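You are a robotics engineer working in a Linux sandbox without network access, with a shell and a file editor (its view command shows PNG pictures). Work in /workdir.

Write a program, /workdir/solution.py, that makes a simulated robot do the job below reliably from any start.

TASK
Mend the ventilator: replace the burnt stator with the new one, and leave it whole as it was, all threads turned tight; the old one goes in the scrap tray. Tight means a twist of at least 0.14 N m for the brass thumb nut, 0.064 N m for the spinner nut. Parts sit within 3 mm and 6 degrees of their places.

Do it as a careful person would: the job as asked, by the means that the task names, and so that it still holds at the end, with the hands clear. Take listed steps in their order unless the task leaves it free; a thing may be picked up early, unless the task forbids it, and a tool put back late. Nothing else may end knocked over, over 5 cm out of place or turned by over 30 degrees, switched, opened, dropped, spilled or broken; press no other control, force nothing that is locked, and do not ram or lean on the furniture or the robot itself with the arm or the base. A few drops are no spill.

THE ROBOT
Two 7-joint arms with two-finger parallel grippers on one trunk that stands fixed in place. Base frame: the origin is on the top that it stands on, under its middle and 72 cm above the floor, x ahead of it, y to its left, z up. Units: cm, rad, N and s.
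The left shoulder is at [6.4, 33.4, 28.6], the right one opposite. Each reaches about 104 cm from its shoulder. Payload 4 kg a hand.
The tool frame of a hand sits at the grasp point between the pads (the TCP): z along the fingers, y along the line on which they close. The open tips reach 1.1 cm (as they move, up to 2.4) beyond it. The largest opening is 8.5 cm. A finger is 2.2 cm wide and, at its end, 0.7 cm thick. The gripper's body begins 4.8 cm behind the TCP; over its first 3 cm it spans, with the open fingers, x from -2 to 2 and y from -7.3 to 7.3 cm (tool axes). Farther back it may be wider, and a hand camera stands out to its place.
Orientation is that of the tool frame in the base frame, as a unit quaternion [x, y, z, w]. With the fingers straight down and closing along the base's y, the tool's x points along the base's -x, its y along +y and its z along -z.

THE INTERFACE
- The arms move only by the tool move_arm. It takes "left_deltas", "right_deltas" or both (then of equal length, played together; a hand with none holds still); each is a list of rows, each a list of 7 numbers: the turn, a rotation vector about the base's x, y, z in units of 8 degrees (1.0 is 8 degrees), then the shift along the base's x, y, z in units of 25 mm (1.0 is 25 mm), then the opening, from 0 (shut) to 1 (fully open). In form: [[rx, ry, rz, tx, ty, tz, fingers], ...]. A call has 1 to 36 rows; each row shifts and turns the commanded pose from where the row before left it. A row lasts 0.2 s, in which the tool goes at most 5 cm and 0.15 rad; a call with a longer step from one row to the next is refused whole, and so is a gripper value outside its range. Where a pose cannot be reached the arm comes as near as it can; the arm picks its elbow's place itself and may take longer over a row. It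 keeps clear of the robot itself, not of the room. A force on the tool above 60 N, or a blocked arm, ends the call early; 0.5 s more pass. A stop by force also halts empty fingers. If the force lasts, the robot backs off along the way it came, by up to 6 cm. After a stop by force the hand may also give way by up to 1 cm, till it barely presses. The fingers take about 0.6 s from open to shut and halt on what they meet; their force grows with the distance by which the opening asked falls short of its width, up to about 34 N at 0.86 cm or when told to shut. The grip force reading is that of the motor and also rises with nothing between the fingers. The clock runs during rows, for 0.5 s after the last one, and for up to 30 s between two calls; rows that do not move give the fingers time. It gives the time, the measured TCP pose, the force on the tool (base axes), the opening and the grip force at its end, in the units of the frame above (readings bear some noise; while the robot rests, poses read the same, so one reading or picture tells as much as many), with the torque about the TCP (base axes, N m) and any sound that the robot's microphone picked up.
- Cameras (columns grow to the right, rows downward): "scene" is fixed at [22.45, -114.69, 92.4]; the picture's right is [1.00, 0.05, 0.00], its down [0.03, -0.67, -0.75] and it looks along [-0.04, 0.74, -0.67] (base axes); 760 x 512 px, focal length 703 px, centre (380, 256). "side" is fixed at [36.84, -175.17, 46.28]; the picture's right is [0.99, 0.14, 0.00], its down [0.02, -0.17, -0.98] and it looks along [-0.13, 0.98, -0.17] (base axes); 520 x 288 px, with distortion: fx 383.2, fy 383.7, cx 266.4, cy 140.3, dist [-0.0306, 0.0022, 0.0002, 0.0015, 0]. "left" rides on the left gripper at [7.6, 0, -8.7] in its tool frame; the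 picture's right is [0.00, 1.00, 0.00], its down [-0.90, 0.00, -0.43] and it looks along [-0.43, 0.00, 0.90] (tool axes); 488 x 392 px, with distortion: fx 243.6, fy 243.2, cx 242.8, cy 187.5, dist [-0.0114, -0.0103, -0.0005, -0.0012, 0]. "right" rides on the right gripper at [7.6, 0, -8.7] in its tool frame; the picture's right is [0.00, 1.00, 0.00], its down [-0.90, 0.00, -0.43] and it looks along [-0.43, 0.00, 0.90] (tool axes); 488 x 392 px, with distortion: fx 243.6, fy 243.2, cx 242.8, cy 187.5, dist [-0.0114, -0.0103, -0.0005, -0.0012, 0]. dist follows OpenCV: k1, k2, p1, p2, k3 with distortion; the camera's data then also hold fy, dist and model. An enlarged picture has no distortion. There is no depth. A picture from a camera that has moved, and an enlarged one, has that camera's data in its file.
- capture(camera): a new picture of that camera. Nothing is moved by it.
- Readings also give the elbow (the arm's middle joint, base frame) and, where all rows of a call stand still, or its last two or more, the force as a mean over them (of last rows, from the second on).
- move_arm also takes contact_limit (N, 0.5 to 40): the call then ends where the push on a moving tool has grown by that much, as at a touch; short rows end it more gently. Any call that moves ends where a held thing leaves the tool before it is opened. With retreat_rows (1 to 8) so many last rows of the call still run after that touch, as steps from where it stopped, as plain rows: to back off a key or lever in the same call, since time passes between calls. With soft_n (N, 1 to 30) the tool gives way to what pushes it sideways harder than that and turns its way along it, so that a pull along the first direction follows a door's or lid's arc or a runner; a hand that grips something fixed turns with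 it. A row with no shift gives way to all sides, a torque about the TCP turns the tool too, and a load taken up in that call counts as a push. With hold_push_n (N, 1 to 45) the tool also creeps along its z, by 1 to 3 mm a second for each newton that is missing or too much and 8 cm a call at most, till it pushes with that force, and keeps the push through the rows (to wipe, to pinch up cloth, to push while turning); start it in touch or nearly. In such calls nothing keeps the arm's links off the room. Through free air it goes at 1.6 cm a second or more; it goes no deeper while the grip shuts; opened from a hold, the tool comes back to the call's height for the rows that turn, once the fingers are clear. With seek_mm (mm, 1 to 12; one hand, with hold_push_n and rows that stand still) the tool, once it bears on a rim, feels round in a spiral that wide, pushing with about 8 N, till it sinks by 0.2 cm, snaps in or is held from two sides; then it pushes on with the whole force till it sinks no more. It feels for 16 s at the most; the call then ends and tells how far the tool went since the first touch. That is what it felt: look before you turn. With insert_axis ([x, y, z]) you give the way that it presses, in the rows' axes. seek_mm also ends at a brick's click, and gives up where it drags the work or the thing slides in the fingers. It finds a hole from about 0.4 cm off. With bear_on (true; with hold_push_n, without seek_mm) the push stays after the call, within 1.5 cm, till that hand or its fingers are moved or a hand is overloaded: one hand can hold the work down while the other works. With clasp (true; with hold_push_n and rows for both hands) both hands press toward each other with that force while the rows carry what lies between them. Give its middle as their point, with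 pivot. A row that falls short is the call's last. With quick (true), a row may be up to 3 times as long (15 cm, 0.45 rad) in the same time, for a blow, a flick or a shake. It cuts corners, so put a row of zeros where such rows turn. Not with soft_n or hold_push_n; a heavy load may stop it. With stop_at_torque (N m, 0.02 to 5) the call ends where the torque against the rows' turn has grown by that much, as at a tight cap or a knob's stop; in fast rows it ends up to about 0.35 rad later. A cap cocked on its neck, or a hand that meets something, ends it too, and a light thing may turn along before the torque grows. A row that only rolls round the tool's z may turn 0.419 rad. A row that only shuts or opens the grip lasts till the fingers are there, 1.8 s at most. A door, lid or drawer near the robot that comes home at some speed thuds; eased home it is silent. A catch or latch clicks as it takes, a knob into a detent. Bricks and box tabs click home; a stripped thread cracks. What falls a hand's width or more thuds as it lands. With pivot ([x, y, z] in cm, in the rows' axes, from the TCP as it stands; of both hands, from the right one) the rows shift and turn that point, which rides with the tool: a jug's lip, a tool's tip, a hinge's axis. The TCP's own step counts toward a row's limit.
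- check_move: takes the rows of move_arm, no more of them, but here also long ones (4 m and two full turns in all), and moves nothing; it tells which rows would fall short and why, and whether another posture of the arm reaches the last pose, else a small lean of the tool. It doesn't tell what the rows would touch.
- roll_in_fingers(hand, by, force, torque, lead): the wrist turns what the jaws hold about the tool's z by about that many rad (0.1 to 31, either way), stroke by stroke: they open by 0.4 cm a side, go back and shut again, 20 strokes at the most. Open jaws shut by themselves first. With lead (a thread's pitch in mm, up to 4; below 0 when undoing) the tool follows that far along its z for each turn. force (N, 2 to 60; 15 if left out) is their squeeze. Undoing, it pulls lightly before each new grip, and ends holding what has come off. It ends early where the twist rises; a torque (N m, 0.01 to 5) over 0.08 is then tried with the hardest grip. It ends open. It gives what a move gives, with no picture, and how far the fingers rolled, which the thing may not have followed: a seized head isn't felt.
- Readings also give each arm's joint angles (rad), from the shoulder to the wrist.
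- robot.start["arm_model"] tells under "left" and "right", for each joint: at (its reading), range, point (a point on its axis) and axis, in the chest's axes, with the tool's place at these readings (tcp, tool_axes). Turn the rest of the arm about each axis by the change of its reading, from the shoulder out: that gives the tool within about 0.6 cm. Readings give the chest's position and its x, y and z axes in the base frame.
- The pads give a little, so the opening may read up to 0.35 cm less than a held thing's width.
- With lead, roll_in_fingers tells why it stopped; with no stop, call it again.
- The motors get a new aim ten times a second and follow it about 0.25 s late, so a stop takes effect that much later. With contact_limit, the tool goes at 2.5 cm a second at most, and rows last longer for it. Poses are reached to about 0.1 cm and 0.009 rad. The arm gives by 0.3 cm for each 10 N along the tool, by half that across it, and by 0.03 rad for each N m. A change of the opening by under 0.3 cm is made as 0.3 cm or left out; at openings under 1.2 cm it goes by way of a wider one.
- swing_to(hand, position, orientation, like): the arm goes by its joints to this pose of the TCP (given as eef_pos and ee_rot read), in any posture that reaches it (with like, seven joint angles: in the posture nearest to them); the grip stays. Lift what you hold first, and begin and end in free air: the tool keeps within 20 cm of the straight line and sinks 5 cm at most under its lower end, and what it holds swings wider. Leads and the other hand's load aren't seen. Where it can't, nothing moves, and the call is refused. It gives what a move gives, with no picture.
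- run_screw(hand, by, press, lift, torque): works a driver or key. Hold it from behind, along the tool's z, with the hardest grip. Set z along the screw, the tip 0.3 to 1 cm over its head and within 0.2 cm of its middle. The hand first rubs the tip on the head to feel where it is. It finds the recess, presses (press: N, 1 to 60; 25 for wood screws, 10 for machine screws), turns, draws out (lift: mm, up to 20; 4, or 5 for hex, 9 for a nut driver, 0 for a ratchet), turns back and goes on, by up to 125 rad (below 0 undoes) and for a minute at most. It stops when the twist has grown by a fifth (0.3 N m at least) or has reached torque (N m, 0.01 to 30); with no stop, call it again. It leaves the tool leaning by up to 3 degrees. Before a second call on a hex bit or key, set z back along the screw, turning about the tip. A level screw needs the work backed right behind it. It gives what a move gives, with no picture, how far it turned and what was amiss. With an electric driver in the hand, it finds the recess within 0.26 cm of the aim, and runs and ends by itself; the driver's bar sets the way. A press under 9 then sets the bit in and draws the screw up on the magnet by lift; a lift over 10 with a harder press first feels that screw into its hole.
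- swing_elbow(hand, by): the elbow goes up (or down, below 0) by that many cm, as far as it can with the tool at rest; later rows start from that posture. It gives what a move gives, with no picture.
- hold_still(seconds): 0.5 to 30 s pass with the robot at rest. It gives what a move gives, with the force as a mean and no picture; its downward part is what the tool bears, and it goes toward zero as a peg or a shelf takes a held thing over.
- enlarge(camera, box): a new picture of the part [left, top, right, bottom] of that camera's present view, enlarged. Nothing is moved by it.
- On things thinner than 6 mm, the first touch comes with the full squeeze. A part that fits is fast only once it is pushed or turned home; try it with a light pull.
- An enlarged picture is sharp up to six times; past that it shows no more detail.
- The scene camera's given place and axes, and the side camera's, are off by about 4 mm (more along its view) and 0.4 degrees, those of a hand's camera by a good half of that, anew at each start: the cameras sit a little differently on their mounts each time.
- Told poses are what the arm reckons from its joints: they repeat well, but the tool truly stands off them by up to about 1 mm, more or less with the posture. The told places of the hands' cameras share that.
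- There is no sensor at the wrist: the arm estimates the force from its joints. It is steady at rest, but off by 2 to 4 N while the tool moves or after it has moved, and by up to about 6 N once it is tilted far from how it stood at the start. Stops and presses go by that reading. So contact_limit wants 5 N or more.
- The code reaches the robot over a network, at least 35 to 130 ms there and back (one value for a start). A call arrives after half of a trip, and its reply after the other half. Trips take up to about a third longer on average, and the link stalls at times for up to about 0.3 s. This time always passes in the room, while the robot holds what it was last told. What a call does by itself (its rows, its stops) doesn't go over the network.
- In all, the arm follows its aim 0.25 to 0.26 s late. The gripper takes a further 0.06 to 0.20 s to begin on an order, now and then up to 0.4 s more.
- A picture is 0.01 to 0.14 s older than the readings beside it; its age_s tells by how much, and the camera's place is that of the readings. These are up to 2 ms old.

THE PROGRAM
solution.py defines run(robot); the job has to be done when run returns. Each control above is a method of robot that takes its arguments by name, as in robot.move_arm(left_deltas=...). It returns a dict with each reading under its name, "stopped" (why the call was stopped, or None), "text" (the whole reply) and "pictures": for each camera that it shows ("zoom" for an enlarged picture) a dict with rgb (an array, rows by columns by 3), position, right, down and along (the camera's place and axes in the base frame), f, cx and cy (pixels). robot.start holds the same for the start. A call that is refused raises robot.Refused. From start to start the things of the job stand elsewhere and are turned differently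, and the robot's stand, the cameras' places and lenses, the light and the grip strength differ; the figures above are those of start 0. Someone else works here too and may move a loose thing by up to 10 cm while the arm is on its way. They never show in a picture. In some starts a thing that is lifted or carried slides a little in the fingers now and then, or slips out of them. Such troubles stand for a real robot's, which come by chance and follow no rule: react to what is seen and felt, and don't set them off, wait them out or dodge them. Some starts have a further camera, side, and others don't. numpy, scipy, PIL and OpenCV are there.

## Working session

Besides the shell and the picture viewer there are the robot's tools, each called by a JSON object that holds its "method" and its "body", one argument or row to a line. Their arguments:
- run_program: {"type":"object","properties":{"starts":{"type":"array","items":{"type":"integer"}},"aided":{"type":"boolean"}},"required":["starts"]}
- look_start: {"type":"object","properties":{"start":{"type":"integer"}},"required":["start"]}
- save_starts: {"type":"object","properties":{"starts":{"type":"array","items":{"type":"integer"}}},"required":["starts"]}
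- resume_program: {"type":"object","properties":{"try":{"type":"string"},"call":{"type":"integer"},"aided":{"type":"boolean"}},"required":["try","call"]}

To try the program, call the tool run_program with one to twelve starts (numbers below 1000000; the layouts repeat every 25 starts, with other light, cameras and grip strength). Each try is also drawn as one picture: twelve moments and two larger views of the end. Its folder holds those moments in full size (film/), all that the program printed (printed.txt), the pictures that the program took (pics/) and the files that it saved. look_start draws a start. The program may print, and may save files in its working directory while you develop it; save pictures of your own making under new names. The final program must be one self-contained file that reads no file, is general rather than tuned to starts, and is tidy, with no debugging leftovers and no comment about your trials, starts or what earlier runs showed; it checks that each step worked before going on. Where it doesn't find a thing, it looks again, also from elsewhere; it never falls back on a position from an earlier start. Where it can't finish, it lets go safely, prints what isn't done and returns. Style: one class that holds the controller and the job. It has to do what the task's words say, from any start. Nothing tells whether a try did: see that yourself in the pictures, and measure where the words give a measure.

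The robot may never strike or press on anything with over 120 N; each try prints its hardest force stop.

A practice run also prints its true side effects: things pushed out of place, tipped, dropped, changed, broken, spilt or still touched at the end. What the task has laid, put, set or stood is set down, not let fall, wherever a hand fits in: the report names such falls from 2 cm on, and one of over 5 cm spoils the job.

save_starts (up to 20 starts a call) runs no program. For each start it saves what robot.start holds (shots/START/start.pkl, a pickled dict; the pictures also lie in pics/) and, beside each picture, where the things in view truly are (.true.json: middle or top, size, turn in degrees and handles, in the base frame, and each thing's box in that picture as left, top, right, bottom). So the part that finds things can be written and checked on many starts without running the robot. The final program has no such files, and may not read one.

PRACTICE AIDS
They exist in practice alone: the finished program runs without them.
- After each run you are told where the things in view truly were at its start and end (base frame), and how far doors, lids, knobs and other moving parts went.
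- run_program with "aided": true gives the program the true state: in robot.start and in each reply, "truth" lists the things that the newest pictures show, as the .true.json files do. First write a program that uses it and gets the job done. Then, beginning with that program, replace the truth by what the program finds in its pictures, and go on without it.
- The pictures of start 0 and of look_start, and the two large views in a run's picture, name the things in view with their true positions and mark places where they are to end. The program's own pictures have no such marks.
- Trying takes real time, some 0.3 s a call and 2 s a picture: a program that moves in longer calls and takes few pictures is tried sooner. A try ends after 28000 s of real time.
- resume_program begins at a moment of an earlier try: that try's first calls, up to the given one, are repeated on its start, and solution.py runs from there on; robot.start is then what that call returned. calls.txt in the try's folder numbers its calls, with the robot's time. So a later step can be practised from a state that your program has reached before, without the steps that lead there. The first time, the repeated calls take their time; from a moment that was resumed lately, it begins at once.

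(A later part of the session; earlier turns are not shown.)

{"method": "run_program", "body": {
  "starts": [0,3,9,4,2,17],
  "aided": true
}}

```text
start 0: the program ran to its end; ended at 39 s after 21 calls; force stops 0; side effects: none; picture: runs/015_start0/film.png
truly, at the start (base frame, cm): rear motor shell middle [19.2, -25.0, 5.0], turned 90.0 degrees; new stator middle [6.7, -45.2, 2.2], turned 171.0 degrees; front motor shell middle [19.2, -25.0, 7.0], turned 90.0 degrees; fan impeller middle [19.6, -24.5, 12.1], turned 90.0 degrees; dust collar middle [19.2, -25.0, 9.5], turned 90.0 degrees; brass thumb nut middle [22.1, -27.9, 8.3], turned 90.0 degrees; brass thumb nut middle [16.3, -22.1, 8.3], turned 90.0 degrees; spinner nut middle [19.2, -25.0, 15.0], turned 90.0 degrees; burnt stator middle [19.2, -25.0, 4.3], turned 90.0 degrees; scrap tray top [20.7, 4.0, 0.4], turned -90.0 degrees
truly, at the end (base frame, cm): rear motor shell middle [19.2, -25.0, 5.0], turned 90.0 degrees; new stator middle [6.7, -45.2, 2.2], turned 171.0 degrees; front motor shell middle [19.2, -25.0, 7.0], turned 90.0 degrees; fan impeller middle [19.6, -24.5, 12.1], turned 90.0 degrees; dust collar middle [19.2, -25.0, 9.5], turned 90.0 degrees; brass thumb nut middle [22.1, -27.9, 8.3], turned 90.0 degrees; brass thumb nut middle [16.3, -22.1, 8.3], turned 90.0 degrees; spinner nut middle [19.2, -25.0, 15.0], turned 90.0 degrees; burnt stator middle [19.2, -25.0, 4.3], turned 90.0 degrees; scrap tray top [20.7, 4.0, 0.4], turned -90.0 degrees; scrap tray middle [20.7, 4.0, 1.3], turned 90.0 degrees; leaflet middle [-20.5, -16.2, 13.3], turned 77.0 degrees
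1 (row 1: joint 4 at its end (1 is at the shoulder); short by 12.3 cm and 0.0 rad; no clear posture reaches the last pose from here)', 'truth': [{'name': 'rear motor shell', 'centre': [19.2, -25.0, 5.0], 'size': [7.4, 7.4, 7.6], 'yaw': 90.0, 'tilt': 0, 'foot_top_z': [1.2, 8.8]}, {'name': 'new stator', 'centre': [6.7, -45.2, 2.2], 'size': [7.4, 7.4, 4.3], 'yaw': 171.0, 'tilt': 0, 'foot_top_z': [0.0, 4.3]}, {'name': 'front motor shell', 'centre': [19.2, -25.0, 7.0], 'size': [7.4, 7.4, 3.6], 'yaw': 90.0, 'tilt': 0, 'foot_top_z': [5.2, 8.8]}, {'name': 'fan impeller', 'centre': [19.6, -24.5, 12.1], 'size': [17.9, 18.0, 3.4], 'yaw': 90.0, 'tilt': 0, 'foot_top_z': [10.4, 13.8]}, {'name': 'dust collar', 'centre': [19.2, -25.0, 9.5], 'size': [2.1, 2.1, 1.4], 'yaw': 90.0, 'tilt': 0, 'foot_top_z': [8.8, 10.2]}, {'name': 'brass thumb nut', 'centre': [22.1, -27.9, 8.3], 'size': [2.2, 2.2, 1.8], 'yaw': 90.0, 'tilt': 0, 'foot_top_z': [7.4, 9.2]}, {'name': 'brass thumb nut', 'centre': [16.3, -22.1, 8.3], 'size': [2.2, 2.2, 1.8], 'yaw': 90.0, 'tilt': 0, 'foot_top_z': [7.4, 9.2]}, {'name': 'spinner nut', 'centre': [19.2, -25.0, 15.0], 'size': [3.2, 3.2, 2.3], 'yaw': 90.0, 'tilt': 0, 'foot_top_z': [13.8, 16.1]}, {'name': 'burnt stator', 'centre': [19.2, -25.0, 4.3], 'size': [7.4, 7.4, 4.3], 'yaw': 90.0, 'tilt': 0, 'foot_top_z': [2.2, 6.5]}, {'name': 'scrap tray', 'top': [20.7, 4.0, 0.4], 'size': [12.4, 12.4], 'yaw': -90.0}], 'pictures': {}}
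right 7.5 4 [16.28, -43.37, 37.33] [-1.571, -0.463, -0.349, 1.936, -0.161, 1.646, 0.194] [5.42, -14.09, 66.21] None []
right 9.0 5 [6.08, -50.41, 37.36] [-1.768, -0.337, -0.112, 1.904, -0.038, 1.578, 0.089] [8.18, -19.21, 68.31] None []
right 12.2 7 [41.14, -46.93, 33.0] [-1.18, 0.328, -1.082, 1.573, 0.288, 1.421, -1.494] [10.2, -45.4, 68.6] None []
left 17.8 9 [22.41, 5.04, 37.38] [1.257, 0.023, 0.227, 1.621, -0.003, 1.501, -1.03] [6.9, 32.1, 70.59] None []
left 20.5 11 [20.37, -24.35, 29.46] [1.424, 0.721, 0.262, 0.852, -0.176, 1.587, -1.751] [10.6, 5.48, 60.11] None []
left 23.8 13 [20.06, -26.13, 24.41] [1.339, 0.777, 0.007, 0.895, -0.005, 1.468, -0.459] [13.29, 4.39, 58.6] None []
left 30.9 16 [18.29, -26.07, 29.42] [1.374, 0.756, 0.024, 0.777, -0.014, 1.607, 0.913] [12.22, 4.81, 59.21] None []
left 34.0 18 [17.92, -24.49, 24.38] [1.264, 0.731, -0.227, 1.007, 0.154, 1.417, 2.033] [14.98, 6.5, 60.01] None []
left 38.6 20 [17.53, -22.13, 24.99] [1.756, 0.408, 0.429, 1.663, -0.033, 0.693, -0.326] [3.5, 16.3, 67.08] None []
end 05:26:04

start 3: the program ran to its end; ended at 42 s after 23 calls; force stops 0; side effects: none; picture: runs/015_start3/film.png
truly, at the start (base frame, cm): rear motor shell middle [19.2, 25.0, 5.0], turned 90.0 degrees; new stator middle [1.8, 12.5, 2.2], turned 166.0 degrees; cage rotor middle [19.2, 25.0, 7.6], turned 90.0 degrees; front motor shell middle [19.2, 25.0, 7.0], turned 90.0 degrees; fan impeller middle [19.6, 25.5, 12.1], turned 90.0 degrees; dust collar middle [19.2, 25.0, 9.5], turned 90.0 degrees; brass thumb nut middle [22.2, 22.0, 8.3], turned 90.0 degrees; brass thumb nut middle [16.3, 27.9, 8.3], turned 90.0 degrees; spinner nut middle [19.2, 25.0, 15.0], turned 90.0 degrees; burnt stator middle [19.2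, 25.0, 4.3], turned 90.0 degrees; scrap tray top [20.7, 54.0, 0.4], turned -90.0 degrees; scrap tray middle [20.7, 54.0, 1.3], turned 90.0 degrees
truly, at the end (base frame, cm): rear motor shell middle [19.2, 25.0, 5.0], turned 90.0 degrees; new stator middle [1.8, 12.5, 2.2], turned 166.0 degrees; front motor shell middle [19.2, 25.0, 7.0], turned 90.0 degrees; fan impeller middle [19.6, 25.5, 12.1], turned 90.0 degrees; dust collar middle [19.2, 25.0, 9.5], turned 90.0 degrees; brass thumb nut middle [22.2, 22.0, 8.3], turned 90.0 degrees; brass thumb nut middle [16.3, 27.9, 8.3], turned 90.0 degrees; spinner nut middle [19.2, 25.0, 15.0], turned 90.0 degrees; burnt stator middle [19.2, 25.0, 4.3], turned 90.0 degrees; scrap tray top [20.7, 54.0, 0.4], turned -90.0 degrees; scrap tray middle [20.7, 54.0, 1.3], turned 90.0 degrees; leaflet middle [-21.7, 27.0, 13.3], turned 95.0 degrees
0, 'foot_top_z': [1.2, 8.8]}, {'name': 'new stator', 'centre': [1.8, 12.5, 2.2], 'size': [7.4, 7.4, 4.3], 'yaw': 166.0, 'tilt': 0, 'foot_top_z': [0.0, 4.3]}, {'name': 'cage rotor', 'centre': [19.2, 25.0, 7.6], 'size': [4.3, 4.3, 12.4], 'yaw': 90.0, 'tilt': 0, 'foot_top_z': [1.4, 13.8]}, {'name': 'front motor shell', 'centre': [19.2, 25.0, 7.0], 'size': [7.4, 7.4, 3.6], 'yaw': 90.0, 'tilt': 0, 'foot_top_z': [5.2, 8.8]}, {'name': 'fan impeller', 'centre': [19.6, 25.5, 12.1], 'size': [17.9, 18.0, 3.4], 'yaw': 90.0, 'tilt': 0, 'foot_top_z': [10.4, 13.8]}, {'name': 'dust collar', 'centre': [19.2, 25.0, 9.5], 'size': [2.1, 2.1, 1.4], 'yaw': 90.0, 'tilt': 0, 'foot_top_z': [8.8, 10.2]}, {'name': 'brass thumb nut', 'centre': [22.2, 22.0, 8.3], 'size': [2.2, 2.2, 1.8], 'yaw': 90.0, 'tilt': 0, 'foot_top_z': [7.4, 9.2]}, {'name': 'brass thumb nut', 'centre': [16.3, 27.9, 8.3], 'size': [2.2, 2.2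, 1.8], 'yaw': 90.0, 'tilt': 0, 'foot_top_z': [7.4, 9.2]}, {'name': 'spinner nut', 'centre': [19.2, 25.0, 15.0], 'size': [3.2, 3.2, 2.3], 'yaw': 90.0, 'tilt': 0, 'foot_top_z': [13.8, 16.1]}, {'name': 'burnt stator', 'centre': [19.2, 25.0, 4.3], 'size': [7.4, 7.4, 4.3], 'yaw': 90.0, 'tilt': 0, 'foot_top_z': [2.2, 6.5]}, {'name': 'scrap tray', 'top': [20.7, 54.0, 0.4], 'size': [12.4, 12.4], 'yaw': -90.0}, {'name': 'scrap tray', 'centre': [20.7, 54.0, 1.3], 'size': [14.0, 14.0, 2.5], 'yaw': 90.0, 'tilt': 0, 'foot_top_z': [0.0, 2.5]}], 'pictures': {}}
left 9.6 5 [16.19, 43.4, 37.42] [-0.782, -0.415, 0.014, 1.946, 0.003, 1.607, -0.255] [-6.41, 21.4, 67.08] None []
left 11.3 6 [5.92, 50.42, 37.41] [-0.963, -0.387, 0.347, 1.916, 0.129, 1.592, -0.283] [-3.38, 20.41, 67.59] None []
left 14.5 7 [41.01, 47.02, 32.93] [-0.665, 0.187, -0.344, 1.592, 0.065, 1.379, -1.258] [11.6, 38.11, 70.0] None []
right 20.1 10 [22.31, -4.86, 37.36] [1.236, 0.019, 0.199, 1.627, -0.003, 1.492, -1.031] [6.79, -32.3, 70.6] None []
right 22.9 12 [20.34, 24.41, 29.46] [1.44, 0.724, 0.29, 0.85, -0.188, 1.59, -1.747] [10.17, -5.31, 60.01] None []
right 26.2 14 [20.05, 26.24, 24.41] [1.347, 0.775, 0.026, 0.899, -0.017, 1.464, -0.452] [13.1, -4.41, 58.6] None []
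right 33.5 18 [18.24, 26.1, 29.38] [1.365, 0.754, 0.003, 0.782, -0.003, 1.602, 0.908] [12.39, -4.91, 59.19] None []
right 36.7 19 [17.87, 24.43, 24.46] [1.257, 0.728, -0.241, 1.012, 0.161, 1.415, 2.032] [15.19, -6.6, 60.1] None []
right 41.4 22 [17.61, 22.15, 24.94] [1.752, 0.407, 0.422, 1.665, -0.026, 0.688, -0.332] [3.5, -16.3, 67.08] None []
end 05:26:05

start 9: the program ran to its end; ended at 31 s after 18 calls; force stops 0; side effects: none; picture: runs/015_start9/film.png
truly, at the start (base frame, cm): rear motor shell middle [9.2, -15.0, 5.0], turned 90.0 degrees; new stator middle [-6.2, -40.8, 2.2], turned 127.0 degrees; front motor shell middle [9.2, -15.0, 7.0], turned 90.0 degrees; fan impeller middle [9.6, -14.5, 12.1], turned 90.0 degrees; dust collar middle [9.2, -15.0, 9.5], turned 90.0 degrees; brass thumb nut middle [12.1, -18.0, 8.3], turned 90.0 degrees; brass thumb nut middle [6.2, -12.1, 8.3], turned 90.0 degrees; spinner nut middle [9.2, -15.0, 15.0], turned 90.0 degrees; burnt stator middle [9.2, -15.0, 4.3], turned 90.0 degrees; scrap tray top [10.7, 14.0, 0.4], turned -90.0 degrees
truly, at the end (base frame, cm): rear motor shell middle [9.2, -15.0, 5.0], turned 90.0 degrees; new stator middle [-6.2, -40.8, 2.2], turned 127.0 degrees; front motor shell middle [9.2, -15.0, 7.0], turned 90.0 degrees; fan impeller middle [9.6, -14.5, 12.1], turned 90.0 degrees; dust collar middle [9.2, -15.0, 9.5], turned 90.0 degrees; brass thumb nut middle [12.1, -18.0, 8.3], turned 90.0 degrees; brass thumb nut middle [6.2, -12.1, 8.3], turned 90.0 degrees; spinner nut middle [9.2, -15.0, 15.0], turned 90.0 degrees; burnt stator middle [9.2, -15.0, 4.3], turned 90.0 degrees; scrap tray top [10.7, 14.0, 0.4], turned -90.0 degrees; leaflet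 middle [-23.0, -2.4, 13.3], turned 92.0 degrees; scrap tray middle [10.7, 14.0, 1.3], turned 90.0 degrees
start 05:25:34
every row is in reach
{'stopped': None, 'text': 'every row is in reach', 'every row is in reach': '', 'truth': [{'name': 'rear motor shell', 'centre': [9.2, -15.0, 5.0], 'size': [7.4, 7.4, 7.6], 'yaw': 90.0, 'tilt': 0, 'foot_top_z': [1.2, 8.8]}, {'name': 'new stator', 'centre': [-6.2, -40.8, 2.2], 'size': [7.4, 7.4, 4.3], 'yaw': 127.0, 'tilt': 0, 'foot_top_z': [0.0, 4.3]}, {'name': 'front motor shell', 'centre': [9.2, -15.0, 7.0], 'size': [7.4, 7.4, 3.6], 'yaw': 90.0, 'tilt': 0, 'foot_top_z': [5.2, 8.8]}, {'name': 'fan impeller', 'centre': [9.6, -14.5, 12.1], 'size': [17.9, 18.0, 3.4], 'yaw': 90.0, 'tilt': 0, 'foot_top_z': [10.4, 13.8]}, {'name': 'dust collar', 'centre': [9.2, -15.0, 9.5], 'size': [2.1, 2.1, 1.4], 'yaw': 90.0, 'tilt': 0, 'foot_top_z': [8.8, 10.2]}, {'name': 'brass thumb nut', 'centre': [12.1, -18.0, 8.3], 'size': [2.2, 2.2, 1.8], 'yaw': 90.0, 'tilt': 0, 'foot_top_z': [7.4, 9.2]}, {'name': 'brass thumb nut', 'centre': [6.2, -12.1, 8.3], 'size': [2.2, 2.2, 1.8], 'yaw': 90.0, 'tilt': 0, 'foot_top_z': [7.4, 9.2]}, {'name': 'spinner nut', 'centre': [9.2, -15.0, 15.0], 'size': [3.2, 3.2, 2.3], 'yaw': 90.0, 'tilt': 0, 'foot_top_z': [13.8, 16.1]}, {'name': 'burnt stator', 'centre': [9.2, -15.0, 4.3], 'size': [7.4, 7.4, 4.3], 'yaw': 90.0, 'tilt': 0, 'foot_top_z': [2.2, 6.5]}, {'name': 'scrap tray', 'top': [10.7, 14.0, 0.4], 'size': [12.4, 12.4], 'yaw': -90.0}], 'pictures': {}}
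right 4.3 2 [16.17, -43.45, 37.41] [-0.002, -0.492, 0.361, 1.955, 0.173, 1.646, -0.712] [-13.71, -33.5, 65.77] None []
no clear way for the right arm
right 8.1 5 [40.98, -47.02, 32.96] [-0.061, 0.164, 0.393, 1.614, -0.066, 1.379, -1.107] [13.1, -34.01, 70.1] None []
left 13.7 7 [22.44, 15.13, 37.4] [0.819, -0.169, 0.0, 1.794, -0.002, 1.517, -0.819] [1.5, 38.59, 70.11] None []
left 16.5 9 [10.45, -14.19, 29.38] [1.288, 0.429, -0.286, 1.374, 0.117, 1.358, -2.093] [11.38, 16.49, 66.9] None []
left 19.9 11 [10.11, -15.98, 24.38] [1.147, 0.552, -0.562, 1.41, 0.297, 1.269, -0.857] [15.5, 13.5, 64.62] None []
left 23.1 13 [8.35, -15.97, 29.32] [1.025, 0.602, -0.909, 1.299, 0.468, 1.459, 0.377] [18.81, 13.39, 63.61] None []
left 26.3 15 [7.88, -14.4, 24.33] [0.883, 0.745, -1.216, 1.468, 0.7, 1.41, 1.372] [24.58, 11.9, 59.91] None []
left 31.2 17 [7.51, -12.02, 24.96] [1.199, 0.234, -0.618, 1.941, 0.625, 0.77, -1.134] [10.0, 24.5, 69.61] None []
end 05:25:52

start 4: the program ran to its end; ended at 31 s after 18 calls; force stops 0; side effects: none; picture: runs/015_start4/film.png
truly, at the start (base frame, cm): rear motor shell middle [14.2, -10.0, 5.0], turned 90.0 degrees; new stator middle [-2.8, -12.8, 2.2], turned 62.0 degrees; front motor shell middle [14.2, -10.0, 7.0], turned 90.0 degrees; fan impeller middle [14.6, -9.5, 12.1], turned 90.0 degrees; dust collar middle [14.2, -10.0, 9.5], turned 90.0 degrees; brass thumb nut middle [17.1, -12.9, 8.3], turned 90.0 degrees; brass thumb nut middle [11.3, -7.1, 8.3], turned 90.0 degrees; spinner nut middle [14.2, -10.0, 15.0], turned 90.0 degrees; burnt stator middle [14.2, -10.0, 4.3], turned 90.0 degrees; scrap tray top [15.7, 19.0, 0.4], turned -90.0 degrees
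truly, at the end (base frame, cm): rear motor shell middle [14.2, -10.0, 5.0], turned 90.0 degrees; new stator middle [-2.8, -12.8, 2.2], turned 62.0 degrees; front motor shell middle [14.2, -10.0, 7.0], turned 90.0 degrees; fan impeller middle [14.6, -9.5, 12.1], turned 90.0 degrees; dust collar middle [14.2, -10.0, 9.5], turned 90.0 degrees; brass thumb nut middle [17.1, -12.9, 8.3], turned 90.0 degrees; brass thumb nut middle [11.3, -7.1, 8.3], turned 90.0 degrees; spinner nut middle [14.2, -10.0, 15.0], turned 90.0 degrees; burnt stator middle [14.2, -10.0, 4.3], turned 90.0 degrees; scrap tray top [15.7, 19.0, 0.4], turned -90.0 degrees; scrap tray middle [15.7, 19.0, 1.3], turned 90.0 degrees; leaflet middle [-24.0, -8.6, 13.3], turned 83.0 degrees
nd 0.0 rad; no clear posture reaches the last pose from here)", 'right hand would fall short': "row 1 (row 1: the arm would meet the robot's body; short by 4.3 cm and 0.0 rad; no clear posture reaches the last pose from here)", 'truth': [{'name': 'rear motor shell', 'centre': [14.2, -10.0, 5.0], 'size': [7.4, 7.4, 7.6], 'yaw': 90.0, 'tilt': 0, 'foot_top_z': [1.2, 8.8]}, {'name': 'new stator', 'centre': [-2.8, -12.8, 2.2], 'size': [7.4, 7.4, 4.3], 'yaw': 62.0, 'tilt': 0, 'foot_top_z': [0.0, 4.3]}, {'name': 'front motor shell', 'centre': [14.2, -10.0, 7.0], 'size': [7.4, 7.4, 3.6], 'yaw': 90.0, 'tilt': 0, 'foot_top_z': [5.2, 8.8]}, {'name': 'fan impeller', 'centre': [14.6, -9.5, 12.1], 'size': [17.9, 18.0, 3.4], 'yaw': 90.0, 'tilt': 0, 'foot_top_z': [10.4, 13.8]}, {'name': 'dust collar', 'centre': [14.2, -10.0, 9.5], 'size': [2.1, 2.1, 1.4], 'yaw': 90.0, 'tilt': 0, 'foot_top_z': [8.8, 10.2]}, {'name': 'brass thumb nut', 'centre': [17.1, -12.9, 8.3], 'size': [2.2, 2.2, 1.8], 'yaw': 90.0, 'tilt': 0, 'foot_top_z': [7.4, 9.2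]}, {'name': 'brass thumb nut', 'centre': [11.3, -7.1, 8.3], 'size': [2.2, 2.2, 1.8], 'yaw': 90.0, 'tilt': 0, 'foot_top_z': [7.4, 9.2]}, {'name': 'spinner nut', 'centre': [14.2, -10.0, 15.0], 'size': [3.2, 3.2, 2.3], 'yaw': 90.0, 'tilt': 0, 'foot_top_z': [13.8, 16.1]}, {'name': 'burnt stator', 'centre': [14.2, -10.0, 4.3], 'size': [7.4, 7.4, 4.3], 'yaw': 90.0, 'tilt': 0, 'foot_top_z': [2.2, 6.5]}, {'name': 'scrap tray', 'top': [15.7, 19.0, 0.4], 'size': [12.4, 12.4], 'yaw': -90.0}], 'pictures': {}}
right 4.2 2 [16.09, -43.42, 37.33] [0.981, -0.791, 0.506, 1.962, 0.372, 1.881, -1.536] [-10.0, -58.01, 58.4] None []
no clear way for the right arm
right 7.9 4 [40.97, -47.03, 33.03] [1.714, -0.489, 1.614, 1.632, 0.489, 1.494, -1.705] [9.87, -51.81, 66.0] None []
left 13.8 7 [22.39, 20.08, 37.41] [0.586, -0.253, -0.049, 1.855, -0.014, 1.539, -0.635] [-2.5, 39.3, 69.29] None []
left 16.6 9 [15.39, -9.25, 29.43] [1.0, 0.36, -0.499, 1.506, 0.176, 1.323, -2.04] [14.41, 21.11, 68.08] None []
left 19.9 11 [15.08, -11.07, 24.33] [0.878, 0.503, -0.756, 1.557, 0.36, 1.23, -0.822] [19.19, 18.22, 65.7] None []
left 23.0 13 [13.3, -10.96, 29.4] [0.728, 0.581, -1.154, 1.459, 0.534, 1.438, 0.384] [23.52, 18.71, 64.09] None []
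left 26.2 14 [12.81, -9.37, 24.39] [0.635, 0.791, -1.445, 1.614, 0.785, 1.456, 1.346] [30.3, 16.41, 58.59] None []
left 31.1 17 [12.5, -7.03, 24.98] [0.733, 0.134, -0.913, 2.077, 0.55, 0.681, -0.951] [10.3, 30.2, 70.3] None []
end 05:25:52

start 2: the program ran to its end; ended at 36 s after 21 calls; force stops 0; side effects: none; picture: runs/015_start2/film.png
truly, at the start (base frame, cm): rear motor shell middle [19.2, -15.0, 5.0], turned 90.0 degrees; new stator middle [17.6, -30.2, 2.2], turned -14.0 degrees; front motor shell middle [19.2, -15.0, 7.0], turned 90.0 degrees; fan impeller middle [19.6, -14.5, 12.1], turned 90.0 degrees; dust collar middle [19.2, -15.0, 9.5], turned 90.0 degrees; brass thumb nut middle [22.1, -17.9, 8.3], turned 90.0 degrees; brass thumb nut middle [16.3, -12.1, 8.3], turned 90.0 degrees; spinner nut middle [19.2, -15.0, 15.0], turned 90.0 degrees; burnt stator middle [19.2, -15.0, 4.3], turned 90.0 degrees; scrap tray top [20.7, 14.0, 0.4], turned -90.0 degrees
truly, at the end (base frame, cm): rear motor shell middle [19.2, -15.0, 5.0], turned 90.0 degrees; new stator middle [17.6, -30.2, 2.2], turned -14.0 degrees; front motor shell middle [19.2, -15.0, 7.0], turned 90.0 degrees; fan impeller middle [19.6, -14.5, 12.1], turned 90.0 degrees; dust collar middle [19.2, -15.0, 9.5], turned 90.0 degrees; brass thumb nut middle [22.1, -17.9, 8.3], turned 90.0 degrees; brass thumb nut middle [16.3, -12.1, 8.3], turned 90.0 degrees; spinner nut middle [19.2, -15.0, 15.0], turned 90.0 degrees; burnt stator middle [19.2, -15.0, 4.3], turned 90.0 degrees; scrap tray top [20.7, 14.0, 0.4], turned -90.0 degrees; scrap tray middle [20.7, 14.0, 1.3], turned 90.0 degrees; leaflet middle [-18.1, -15.9, 13.3], turned 83.0 degrees
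d; no clear posture reaches the last pose from here; it does with the tool turned by [0.192, 0.192, 0.0] rad about the base axes)', 'truth': [{'name': 'rear motor shell', 'centre': [19.2, -15.0, 5.0], 'size': [7.4, 7.4, 7.6], 'yaw': 90.0, 'tilt': 0, 'foot_top_z': [1.2, 8.8]}, {'name': 'new stator', 'centre': [17.6, -30.2, 2.2], 'size': [7.4, 7.4, 4.3], 'yaw': -14.0, 'tilt': 0, 'foot_top_z': [0.0, 4.3]}, {'name': 'front motor shell', 'centre': [19.2, -15.0, 7.0], 'size': [7.4, 7.4, 3.6], 'yaw': 90.0, 'tilt': 0, 'foot_top_z': [5.2, 8.8]}, {'name': 'fan impeller', 'centre': [19.6, -14.5, 12.1], 'size': [17.9, 18.0, 3.4], 'yaw': 90.0, 'tilt': 0, 'foot_top_z': [10.4, 13.8]}, {'name': 'dust collar', 'centre': [19.2, -15.0, 9.5], 'size': [2.1, 2.1, 1.4], 'yaw': 90.0, 'tilt': 0, 'foot_top_z': [8.8, 10.2]}, {'name': 'brass thumb nut', 'centre': [22.1, -17.9, 8.3], 'size': [2.2, 2.2, 1.8], 'yaw': 90.0, 'tilt': 0, 'foot_top_z': [7.4, 9.2]}, {'name': 'brass thumb nut', 'centre': [16.3, -12.1, 8.3], 'size': [2.2, 2.2, 1.8], 'yaw': 90.0, 'tilt': 0, 'foot_top_z': [7.4, 9.2]}, {'name': 'spinner nut', 'centre': [19.2, -15.0, 15.0], 'size': [3.2, 3.2, 2.3], 'yaw': 90.0, 'tilt': 0, 'foot_top_z': [13.8, 16.1]}, {'name': 'burnt stator', 'centre': [19.2, -15.0, 4.3], 'size': [7.4, 7.4, 4.3], 'yaw': 90.0, 'tilt': 0, 'foot_top_z': [2.2, 6.5]}, {'name': 'scrap tray', 'top': [20.7, 14.0, 0.4], 'size': [12.4, 12.4], 'yaw': -90.0}], 'pictures': {}}
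right 9.2 5 [16.2, -43.42, 37.39] [-0.791, -0.41, 0.012, 1.944, 0.002, 1.609, -0.248] [-6.21, -21.42, 67.2] None []
right 10.6 6 [5.97, -50.44, 37.36] [-0.972, -0.38, 0.346, 1.915, 0.124, 1.593, -0.276] [-3.19, -20.61, 67.7] None []
right 13.7 7 [41.02, -47.03, 33.01] [-0.621, 0.18, -0.286, 1.592, 0.051, 1.379, -1.241] [11.69, -37.79, 69.98] None []
left 19.6 10 [22.33, 15.0, 37.4] [0.656, -0.168, -0.141, 1.791, -0.017, 1.515, -0.801] [0.7, 37.81, 70.0] None []
left 22.3 12 [20.33, -14.39, 29.44] [1.107, 0.478, -0.283, 1.293, 0.134, 1.388, -1.913] [15.11, 16.11, 66.01] None []
left 25.5 13 [19.98, -16.08, 24.4] [0.953, 0.599, -0.595, 1.342, 0.335, 1.3, -0.684] [20.1, 14.31, 63.52] None []
left 28.5 15 [18.23, -16.14, 29.44] [0.843, 0.648, -0.937, 1.236, 0.51, 1.494, 0.555] [23.2, 14.9, 62.39] None []
left 31.5 17 [17.78, -14.51, 24.35] [0.712, 0.78, -1.213, 1.407, 0.724, 1.445, 1.581] [28.69, 14.71, 58.9] None []
left 36.1 19 [17.5, -12.12, 25.02] [0.895, 0.237, -0.632, 1.941, 0.527, 0.667, -0.798] [12.5, 26.01, 69.6] None []
end 05:25:54

start 17: the program crashed; ended at 31 s after 17 calls; force stops 0; side effects: none; picture: runs/015_start17/film.png
truly, at the start (base frame, cm): rear motor shell middle [19.2, -25.0, 5.0], turned 90.0 degrees; new stator middle [23.2, -63.0, 2.2], turned -99.0 degrees; front motor shell middle [19.2, -25.0, 7.0], turned 90.0 degrees; fan impeller middle [19.6, -24.5, 12.1], turned 90.0 degrees; dust collar middle [19.2, -25.0, 9.5], turned 90.0 degrees; brass thumb nut middle [22.1, -27.9, 8.3], turned 90.0 degrees; brass thumb nut middle [16.3, -22.1, 8.3], turned 90.0 degrees; spinner nut middle [19.2, -25.0, 15.0], turned 90.0 degrees; burnt stator middle [19.2, -25.0, 4.3], turned 90.0 degrees; scrap tray top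 [20.7, 4.0, 0.4], turned -90.0 degrees; scrap tray middle [20.7, 4.0, 1.3], turned 90.0 degrees
truly, at the end (base frame, cm): rear motor shell middle [19.2, -25.0, 5.0], turned 90.0 degrees; new stator middle [23.2, -63.0, 2.2], turned -99.0 degrees; front motor shell middle [19.2, -25.0, 7.0], turned 90.0 degrees; fan impeller middle [19.6, -24.5, 12.1], turned 90.0 degrees; dust collar middle [19.2, -25.0, 9.5], turned 90.0 degrees; brass thumb nut middle [22.1, -27.9, 8.3], turned 90.0 degrees; brass thumb nut middle [16.3, -22.1, 8.3], turned 90.0 degrees; spinner nut middle [19.2, -25.0, 15.0], turned 90.0 degrees; burnt stator middle [19.2, -25.0, 4.3], turned 90.0 degrees; scrap tray top [20.7, 4.0, 0.4], turned -90.0 degrees; scrap tray middle [20.7, 4.0, 1.3], turned 90.0 degrees
.3]}, {'name': 'front motor shell', 'centre': [19.2, -25.0, 7.0], 'size': [7.4, 7.4, 3.6], 'yaw': 90.0, 'tilt': 0, 'foot_top_z': [5.2, 8.8]}, {'name': 'fan impeller', 'centre': [19.6, -24.5, 12.1], 'size': [17.9, 18.0, 3.4], 'yaw': 90.0, 'tilt': 0, 'foot_top_z': [10.4, 13.8]}, {'name': 'dust collar', 'centre': [19.2, -25.0, 9.5], 'size': [2.1, 2.1, 1.4], 'yaw': 90.0, 'tilt': 0, 'foot_top_z': [8.8, 10.2]}, {'name': 'brass thumb nut', 'centre': [22.1, -27.9, 8.3], 'size': [2.2, 2.2, 1.8], 'yaw': 90.0, 'tilt': 0, 'foot_top_z': [7.4, 9.2]}, {'name': 'brass thumb nut', 'centre': [16.3, -22.1, 8.3], 'size': [2.2, 2.2, 1.8], 'yaw': 90.0, 'tilt': 0, 'foot_top_z': [7.4, 9.2]}, {'name': 'spinner nut', 'centre': [19.2, -25.0, 15.0], 'size': [3.2, 3.2, 2.3], 'yaw': 90.0, 'tilt': 0, 'foot_top_z': [13.8, 16.1]}, {'name': 'burnt stator', 'centre': [19.2, -25.0, 4.3], 'size': [7.4, 7.4, 4.3], 'yaw': 90.0, 'tilt': 0, 'foot_top_z': [2.2, 6.5]}, {'name': 'scrap tray', 'top': [20.7, 4.0, 0.4], 'size':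 [12.4, 12.4], 'yaw': -90.0}, {'name': 'scrap tray', 'centre': [20.7, 4.0, 1.3], 'size': [14.0, 14.0, 2.5], 'yaw': 90.0, 'tilt': 0, 'foot_top_z': [0.0, 2.5]}], 'pictures': {}}
right 5.6 3 [16.13, -43.46, 37.4] [0.747, -0.698, 0.52, 1.958, 0.337, 1.803, -1.297] [-13.31, -51.7, 60.99] None []
no clear way for the right arm
right 9.4 5 [40.94, -47.12, 32.94] [0.609, 0.337, 1.361, 1.634, -0.33, 1.445, -0.784] [18.5, -25.61, 68.11] None []
left 15.4 8 [22.39, 5.01, 37.39] [1.047, 0.023, 0.007, 1.623, 0.003, 1.492, -1.038] [6.91, 32.52, 70.58] None []
no clear way for the left arm
no clear way for the left arm
no clear way for the left arm
no clear way for the left arm
Traceback (most recent call last):
  File "solution.py", line 365, in run
    look(w,F+[0,0,36],-60*s,-25)
    ~~~~^^^^^^^^^^^^^^^^^^^^^^^^
  File "solution.py", line 354, in look
    R=m.tool(yaw,lean); m.travel(h,np.array(eye)-R@m.CAMERA_AT,R,height=26); log(h); m.snap(h)
                        ~~~~~~~~^^^^^^^^^^^^^^^^^^^^^^^^^^^^^^^^^^^^^^^^^^^
  File "solution.py", line 291, in travel
    self.swing(hand, goal, gap, skip)
    ~~~~~~~~~~^^^^^^^^^^^^^^^^^^^^^^^
  File "solution.py", line 313, in swing
    raise RuntimeError("no clear way for the %s arm" % hand)
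RuntimeError: no clear way for the left arm
```

```bash
cd /workdir; ls runs; for r in runs/01[5-9]* runs/020*; do echo $r; cut -c1-400 $r/printed.txt; done
```

```text
002_start1
004_start8
005_start8
006_start8
007_start8
008_start8
009_start8
010_start8
011_start8
012_start8
013_start8
014_start8
015_start0
015_start17
015_start2
015_start3
015_start4
015_start9
runs/015_start0
start 05:25:43
every row is in reach
{'stopped': None, 'text': 'right hand would fall short: row 1 (row 1: joint 4 at its end (1 is at the shoulder); short by 12.3 cm and 0.0 rad; no clear posture reaches the last pose from here)', 'right hand would fall short': 'row 1 (row 1: joint 4 at its end (1 is at the shoulder); short by 12.3 cm and 0.0 rad; no clear posture reaches the last pose from here)', 'truth': [{'name': 'rear motor she
right 7.5 4 [16.28, -43.37, 37.33] [-1.571, -0.463, -0.349, 1.936, -0.161, 1.646, 0.194] [5.42, -14.09, 66.21] None []
right 9.0 5 [6.08, -50.41, 37.36] [-1.768, -0.337, -0.112, 1.904, -0.038, 1.578, 0.089] [8.18, -19.21, 68.31] None []
right 12.2 7 [41.14, -46.93, 33.0] [-1.18, 0.328, -1.082, 1.573, 0.288, 1.421, -1.494] [10.2, -45.4, 68.6] None []
left 17.8 9 [22.41, 5.04, 37.38] [1.257, 0.023, 0.227, 1.621, -0.003, 1.501, -1.03] [6.9, 32.1, 70.59] None []
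left 20.5 11 [20.37, -24.35, 29.46] [1.424, 0.721, 0.262, 0.852, -0.176, 1.587, -1.751] [10.6, 5.48, 60.11] None []
left 23.8 13 [20.06, -26.13, 24.41] [1.339, 0.777, 0.007, 0.895, -0.005, 1.468, -0.459] [13.29, 4.39, 58.6] None []
left 30.9 16 [18.29, -26.07, 29.42] [1.374, 0.756, 0.024, 0.777, -0.014, 1.607, 0.913] [12.22, 4.81, 59.21] None []
left 34.0 18 [17.92, -24.49, 24.38] [1.264, 0.731, -0.227, 1.007, 0.154, 1.417, 2.033] [14.98, 6.5, 60.01] None []
left 38.6 20 [17.53, -22.13, 24.99] [1.756, 0.408, 0.429, 1.663, -0.033, 0.693, -0.326] [3.5, 16.3, 67.08] None []
end 05:26:04
runs/015_start17
start 05:25:34
every row is in reach
{'stopped': None, 'text': 'right hand would fall short: row 1 (row 1: joint 4, 7 at its end (1 is at the shoulder); short by 10.1 cm and 0.017 rad; no clear posture reaches the last pose from here)', 'right hand would fall short': 'row 1 (row 1: joint 4, 7 at its end (1 is at the shoulder); short by 10.1 cm and 0.017 rad; no clear posture reaches the last pose from here)', 'truth': [{'name': 'rear
right 5.6 3 [16.13, -43.46, 37.4] [0.747, -0.698, 0.52, 1.958, 0.337, 1.803, -1.297] [-13.31, -51.7, 60.99] None []
no clear way for the right arm
right 9.4 5 [40.94, -47.12, 32.94] [0.609, 0.337, 1.361, 1.634, -0.33, 1.445, -0.784] [18.5, -25.61, 68.11] None []
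left 15.4 8 [22.39, 5.01, 37.39] [1.047, 0.023, 0.007, 1.623, 0.003, 1.492, -1.038] [6.91, 32.52, 70.58] None []
no clear way for the left arm
no clear way for the left arm
no clear way for the left arm
no clear way for the left arm
Traceback (most recent call last):
  File "solution.py", line 365, in run
    look(w,F+[0,0,36],-60*s,-25)
    ~~~~^^^^^^^^^^^^^^^^^^^^^^^^
  File "solution.py", line 354, in look
    R=m.tool(yaw,lean); m.travel(h,np.array(eye)-R@m.CAMERA_AT,R,height=26); log(h); m.snap(h)
                        ~~~~~~~~^^^^^^^^^^^^^^^^^^^^^^^^^^^^^^^^^^^^^^^^^^^
  File "solution.py", line 291, in travel
    self.swing(hand, goal, gap, skip)
    ~~~~~~~~~~^^^^^^^^^^^^^^^^^^^^^^^
  File "solution.py", line 313, in swing
    raise RuntimeError("no clear way for the %s arm" % hand)
RuntimeError: no clear way for the left arm
runs/015_start2
start 05:25:34
every row is in reach
{'stopped': None, 'text': 'right hand would fall short: row 1 (row 1: joint 4 at its end (1 is at the shoulder); short by 4.4 cm and 0.0 rad; no clear posture reaches the last pose from here; it does with the tool turned by [0.192, 0.192, 0.0] rad about the base axes)', 'right hand would fall short': 'row 1 (row 1: joint 4 at its end (1 is at the shoulder); short by 4.4 cm and 0.0 rad; no clear po
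right 9.2 5 [16.2, -43.42, 37.39] [-0.791, -0.41, 0.012, 1.944, 0.002, 1.609, -0.248] [-6.21, -21.42, 67.2] None []
right 10.6 6 [5.97, -50.44, 37.36] [-0.972, -0.38, 0.346, 1.915, 0.124, 1.593, -0.276] [-3.19, -20.61, 67.7] None []
right 13.7 7 [41.02, -47.03, 33.01] [-0.621, 0.18, -0.286, 1.592, 0.051, 1.379, -1.241] [11.69, -37.79, 69.98] None []
left 19.6 10 [22.33, 15.0, 37.4] [0.656, -0.168, -0.141, 1.791, -0.017, 1.515, -0.801] [0.7, 37.81, 70.0] None []
left 22.3 12 [20.33, -14.39, 29.44] [1.107, 0.478, -0.283, 1.293, 0.134, 1.388, -1.913] [15.11, 16.11, 66.01] None []
left 25.5 13 [19.98, -16.08, 24.4] [0.953, 0.599, -0.595, 1.342, 0.335, 1.3, -0.684] [20.1, 14.31, 63.52] None []
left 28.5 15 [18.23, -16.14, 29.44] [0.843, 0.648, -0.937, 1.236, 0.51, 1.494, 0.555] [23.2, 14.9, 62.39] None []
left 31.5 17 [17.78, -14.51, 24.35] [0.712, 0.78, -1.213, 1.407, 0.724, 1.445, 1.581] [28.69, 14.71, 58.9] None []
left 36.1 19 [17.5, -12.12, 25.02] [0.895, 0.237, -0.632, 1.941, 0.527, 0.667, -0.798] [12.5, 26.01, 69.6] None []
end 05:25:54
runs/015_start3
start 05:25:43
every row is in reach
{'stopped': None, 'text': 'every row is in reach', 'every row is in reach': '', 'truth': [{'name': 'rear motor shell', 'centre': [19.2, 25.0, 5.0], 'size': [7.4, 7.4, 7.6], 'yaw': 90.0, 'tilt': 0, 'foot_top_z': [1.2, 8.8]}, {'name': 'new stator', 'centre': [1.8, 12.5, 2.2], 'size': [7.4, 7.4, 4.3], 'yaw': 166.0, 'tilt': 0, 'foot_top_z': [0.0, 4.3]}, {'name': 'cage rotor', 'centre': [19.2, 25.0, 7.
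left 9.6 5 [16.19, 43.4, 37.42] [-0.782, -0.415, 0.014, 1.946, 0.003, 1.607, -0.255] [-6.41, 21.4, 67.08] None []
left 11.3 6 [5.92, 50.42, 37.41] [-0.963, -0.387, 0.347, 1.916, 0.129, 1.592, -0.283] [-3.38, 20.41, 67.59] None []
left 14.5 7 [41.01, 47.02, 32.93] [-0.665, 0.187, -0.344, 1.592, 0.065, 1.379, -1.258] [11.6, 38.11, 70.0] None []
right 20.1 10 [22.31, -4.86, 37.36] [1.236, 0.019, 0.199, 1.627, -0.003, 1.492, -1.031] [6.79, -32.3, 70.6] None []
right 22.9 12 [20.34, 24.41, 29.46] [1.44, 0.724, 0.29, 0.85, -0.188, 1.59, -1.747] [10.17, -5.31, 60.01] None []
right 26.2 14 [20.05, 26.24, 24.41] [1.347, 0.775, 0.026, 0.899, -0.017, 1.464, -0.452] [13.1, -4.41, 58.6] None []
right 33.5 18 [18.24, 26.1, 29.38] [1.365, 0.754, 0.003, 0.782, -0.003, 1.602, 0.908] [12.39, -4.91, 59.19] None []
right 36.7 19 [17.87, 24.43, 24.46] [1.257, 0.728, -0.241, 1.012, 0.161, 1.415, 2.032] [15.19, -6.6, 60.1] None []
right 41.4 22 [17.61, 22.15, 24.94] [1.752, 0.407, 0.422, 1.665, -0.026, 0.688, -0.332] [3.5, -16.3, 67.08] None []
end 05:26:05
runs/015_start4
start 05:25:34
every row is in reach
{'stopped': None, 'text': "right hand would fall short: row 1 (row 1: the arm would meet the robot's body; short by 4.3 cm and 0.0 rad; no clear posture reaches the last pose from here)", 'right hand would fall short': "row 1 (row 1: the arm would meet the robot's body; short by 4.3 cm and 0.0 rad; no clear posture reaches the last pose from here)", 'truth': [{'name': 'rear motor shell', 'centre':
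right 4.2 2 [16.09, -43.42, 37.33] [0.981, -0.791, 0.506, 1.962, 0.372, 1.881, -1.536] [-10.0, -58.01, 58.4] None []
no clear way for the right arm
right 7.9 4 [40.97, -47.03, 33.03] [1.714, -0.489, 1.614, 1.632, 0.489, 1.494, -1.705] [9.87, -51.81, 66.0] None []
left 13.8 7 [22.39, 20.08, 37.41] [0.586, -0.253, -0.049, 1.855, -0.014, 1.539, -0.635] [-2.5, 39.3, 69.29] None []
left 16.6 9 [15.39, -9.25, 29.43] [1.0, 0.36, -0.499, 1.506, 0.176, 1.323, -2.04] [14.41, 21.11, 68.08] None []
left 19.9 11 [15.08, -11.07, 24.33] [0.878, 0.503, -0.756, 1.557, 0.36, 1.23, -0.822] [19.19, 18.22, 65.7] None []
left 23.0 13 [13.3, -10.96, 29.4] [0.728, 0.581, -1.154, 1.459, 0.534, 1.438, 0.384] [23.52, 18.71, 64.09] None []
left 26.2 14 [12.81, -9.37, 24.39] [0.635, 0.791, -1.445, 1.614, 0.785, 1.456, 1.346] [30.3, 16.41, 58.59] None []
left 31.1 17 [12.5, -7.03, 24.98] [0.733, 0.134, -0.913, 2.077, 0.55, 0.681, -0.951] [10.3, 30.2, 70.3] None []
end 05:25:52
runs/015_start9
start 05:25:34
every row is in reach
{'stopped': None, 'text': 'every row is in reach', 'every row is in reach': '', 'truth': [{'name': 'rear motor shell', 'centre': [9.2, -15.0, 5.0], 'size': [7.4, 7.4, 7.6], 'yaw': 90.0, 'tilt': 0, 'foot_top_z': [1.2, 8.8]}, {'name': 'new stator', 'centre': [-6.2, -40.8, 2.2], 'size': [7.4, 7.4, 4.3], 'yaw': 127.0, 'tilt': 0, 'foot_top_z': [0.0, 4.3]}, {'name': 'front motor shell', 'centre': [9.2, 
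right 4.3 2 [16.17, -43.45, 37.41] [-0.002, -0.492, 0.361, 1.955, 0.173, 1.646, -0.712] [-13.71, -33.5, 65.77] None []
no clear way for the right arm
right 8.1 5 [40.98, -47.02, 32.96] [-0.061, 0.164, 0.393, 1.614, -0.066, 1.379, -1.107] [13.1, -34.01, 70.1] None []
left 13.7 7 [22.44, 15.13, 37.4] [0.819, -0.169, 0.0, 1.794, -0.002, 1.517, -0.819] [1.5, 38.59, 70.11] None []
left 16.5 9 [10.45, -14.19, 29.38] [1.288, 0.429, -0.286, 1.374, 0.117, 1.358, -2.093] [11.38, 16.49, 66.9] None []
left 19.9 11 [10.11, -15.98, 24.38] [1.147, 0.552, -0.562, 1.41, 0.297, 1.269, -0.857] [15.5, 13.5, 64.62] None []
left 23.1 13 [8.35, -15.97, 29.32] [1.025, 0.602, -0.909, 1.299, 0.468, 1.459, 0.377] [18.81, 13.39, 63.61] None []
left 26.3 15 [7.88, -14.4, 24.33] [0.883, 0.745, -1.216, 1.468, 0.7, 1.41, 1.372] [24.58, 11.9, 59.91] None []
left 31.2 17 [7.51, -12.02, 24.96] [1.199, 0.234, -0.618, 1.941, 0.625, 0.77, -1.134] [10.0, 24.5, 69.61] None []
end 05:25:52
runs/020*cut: 'runs/020*/printed.txt': No such file or directory
```

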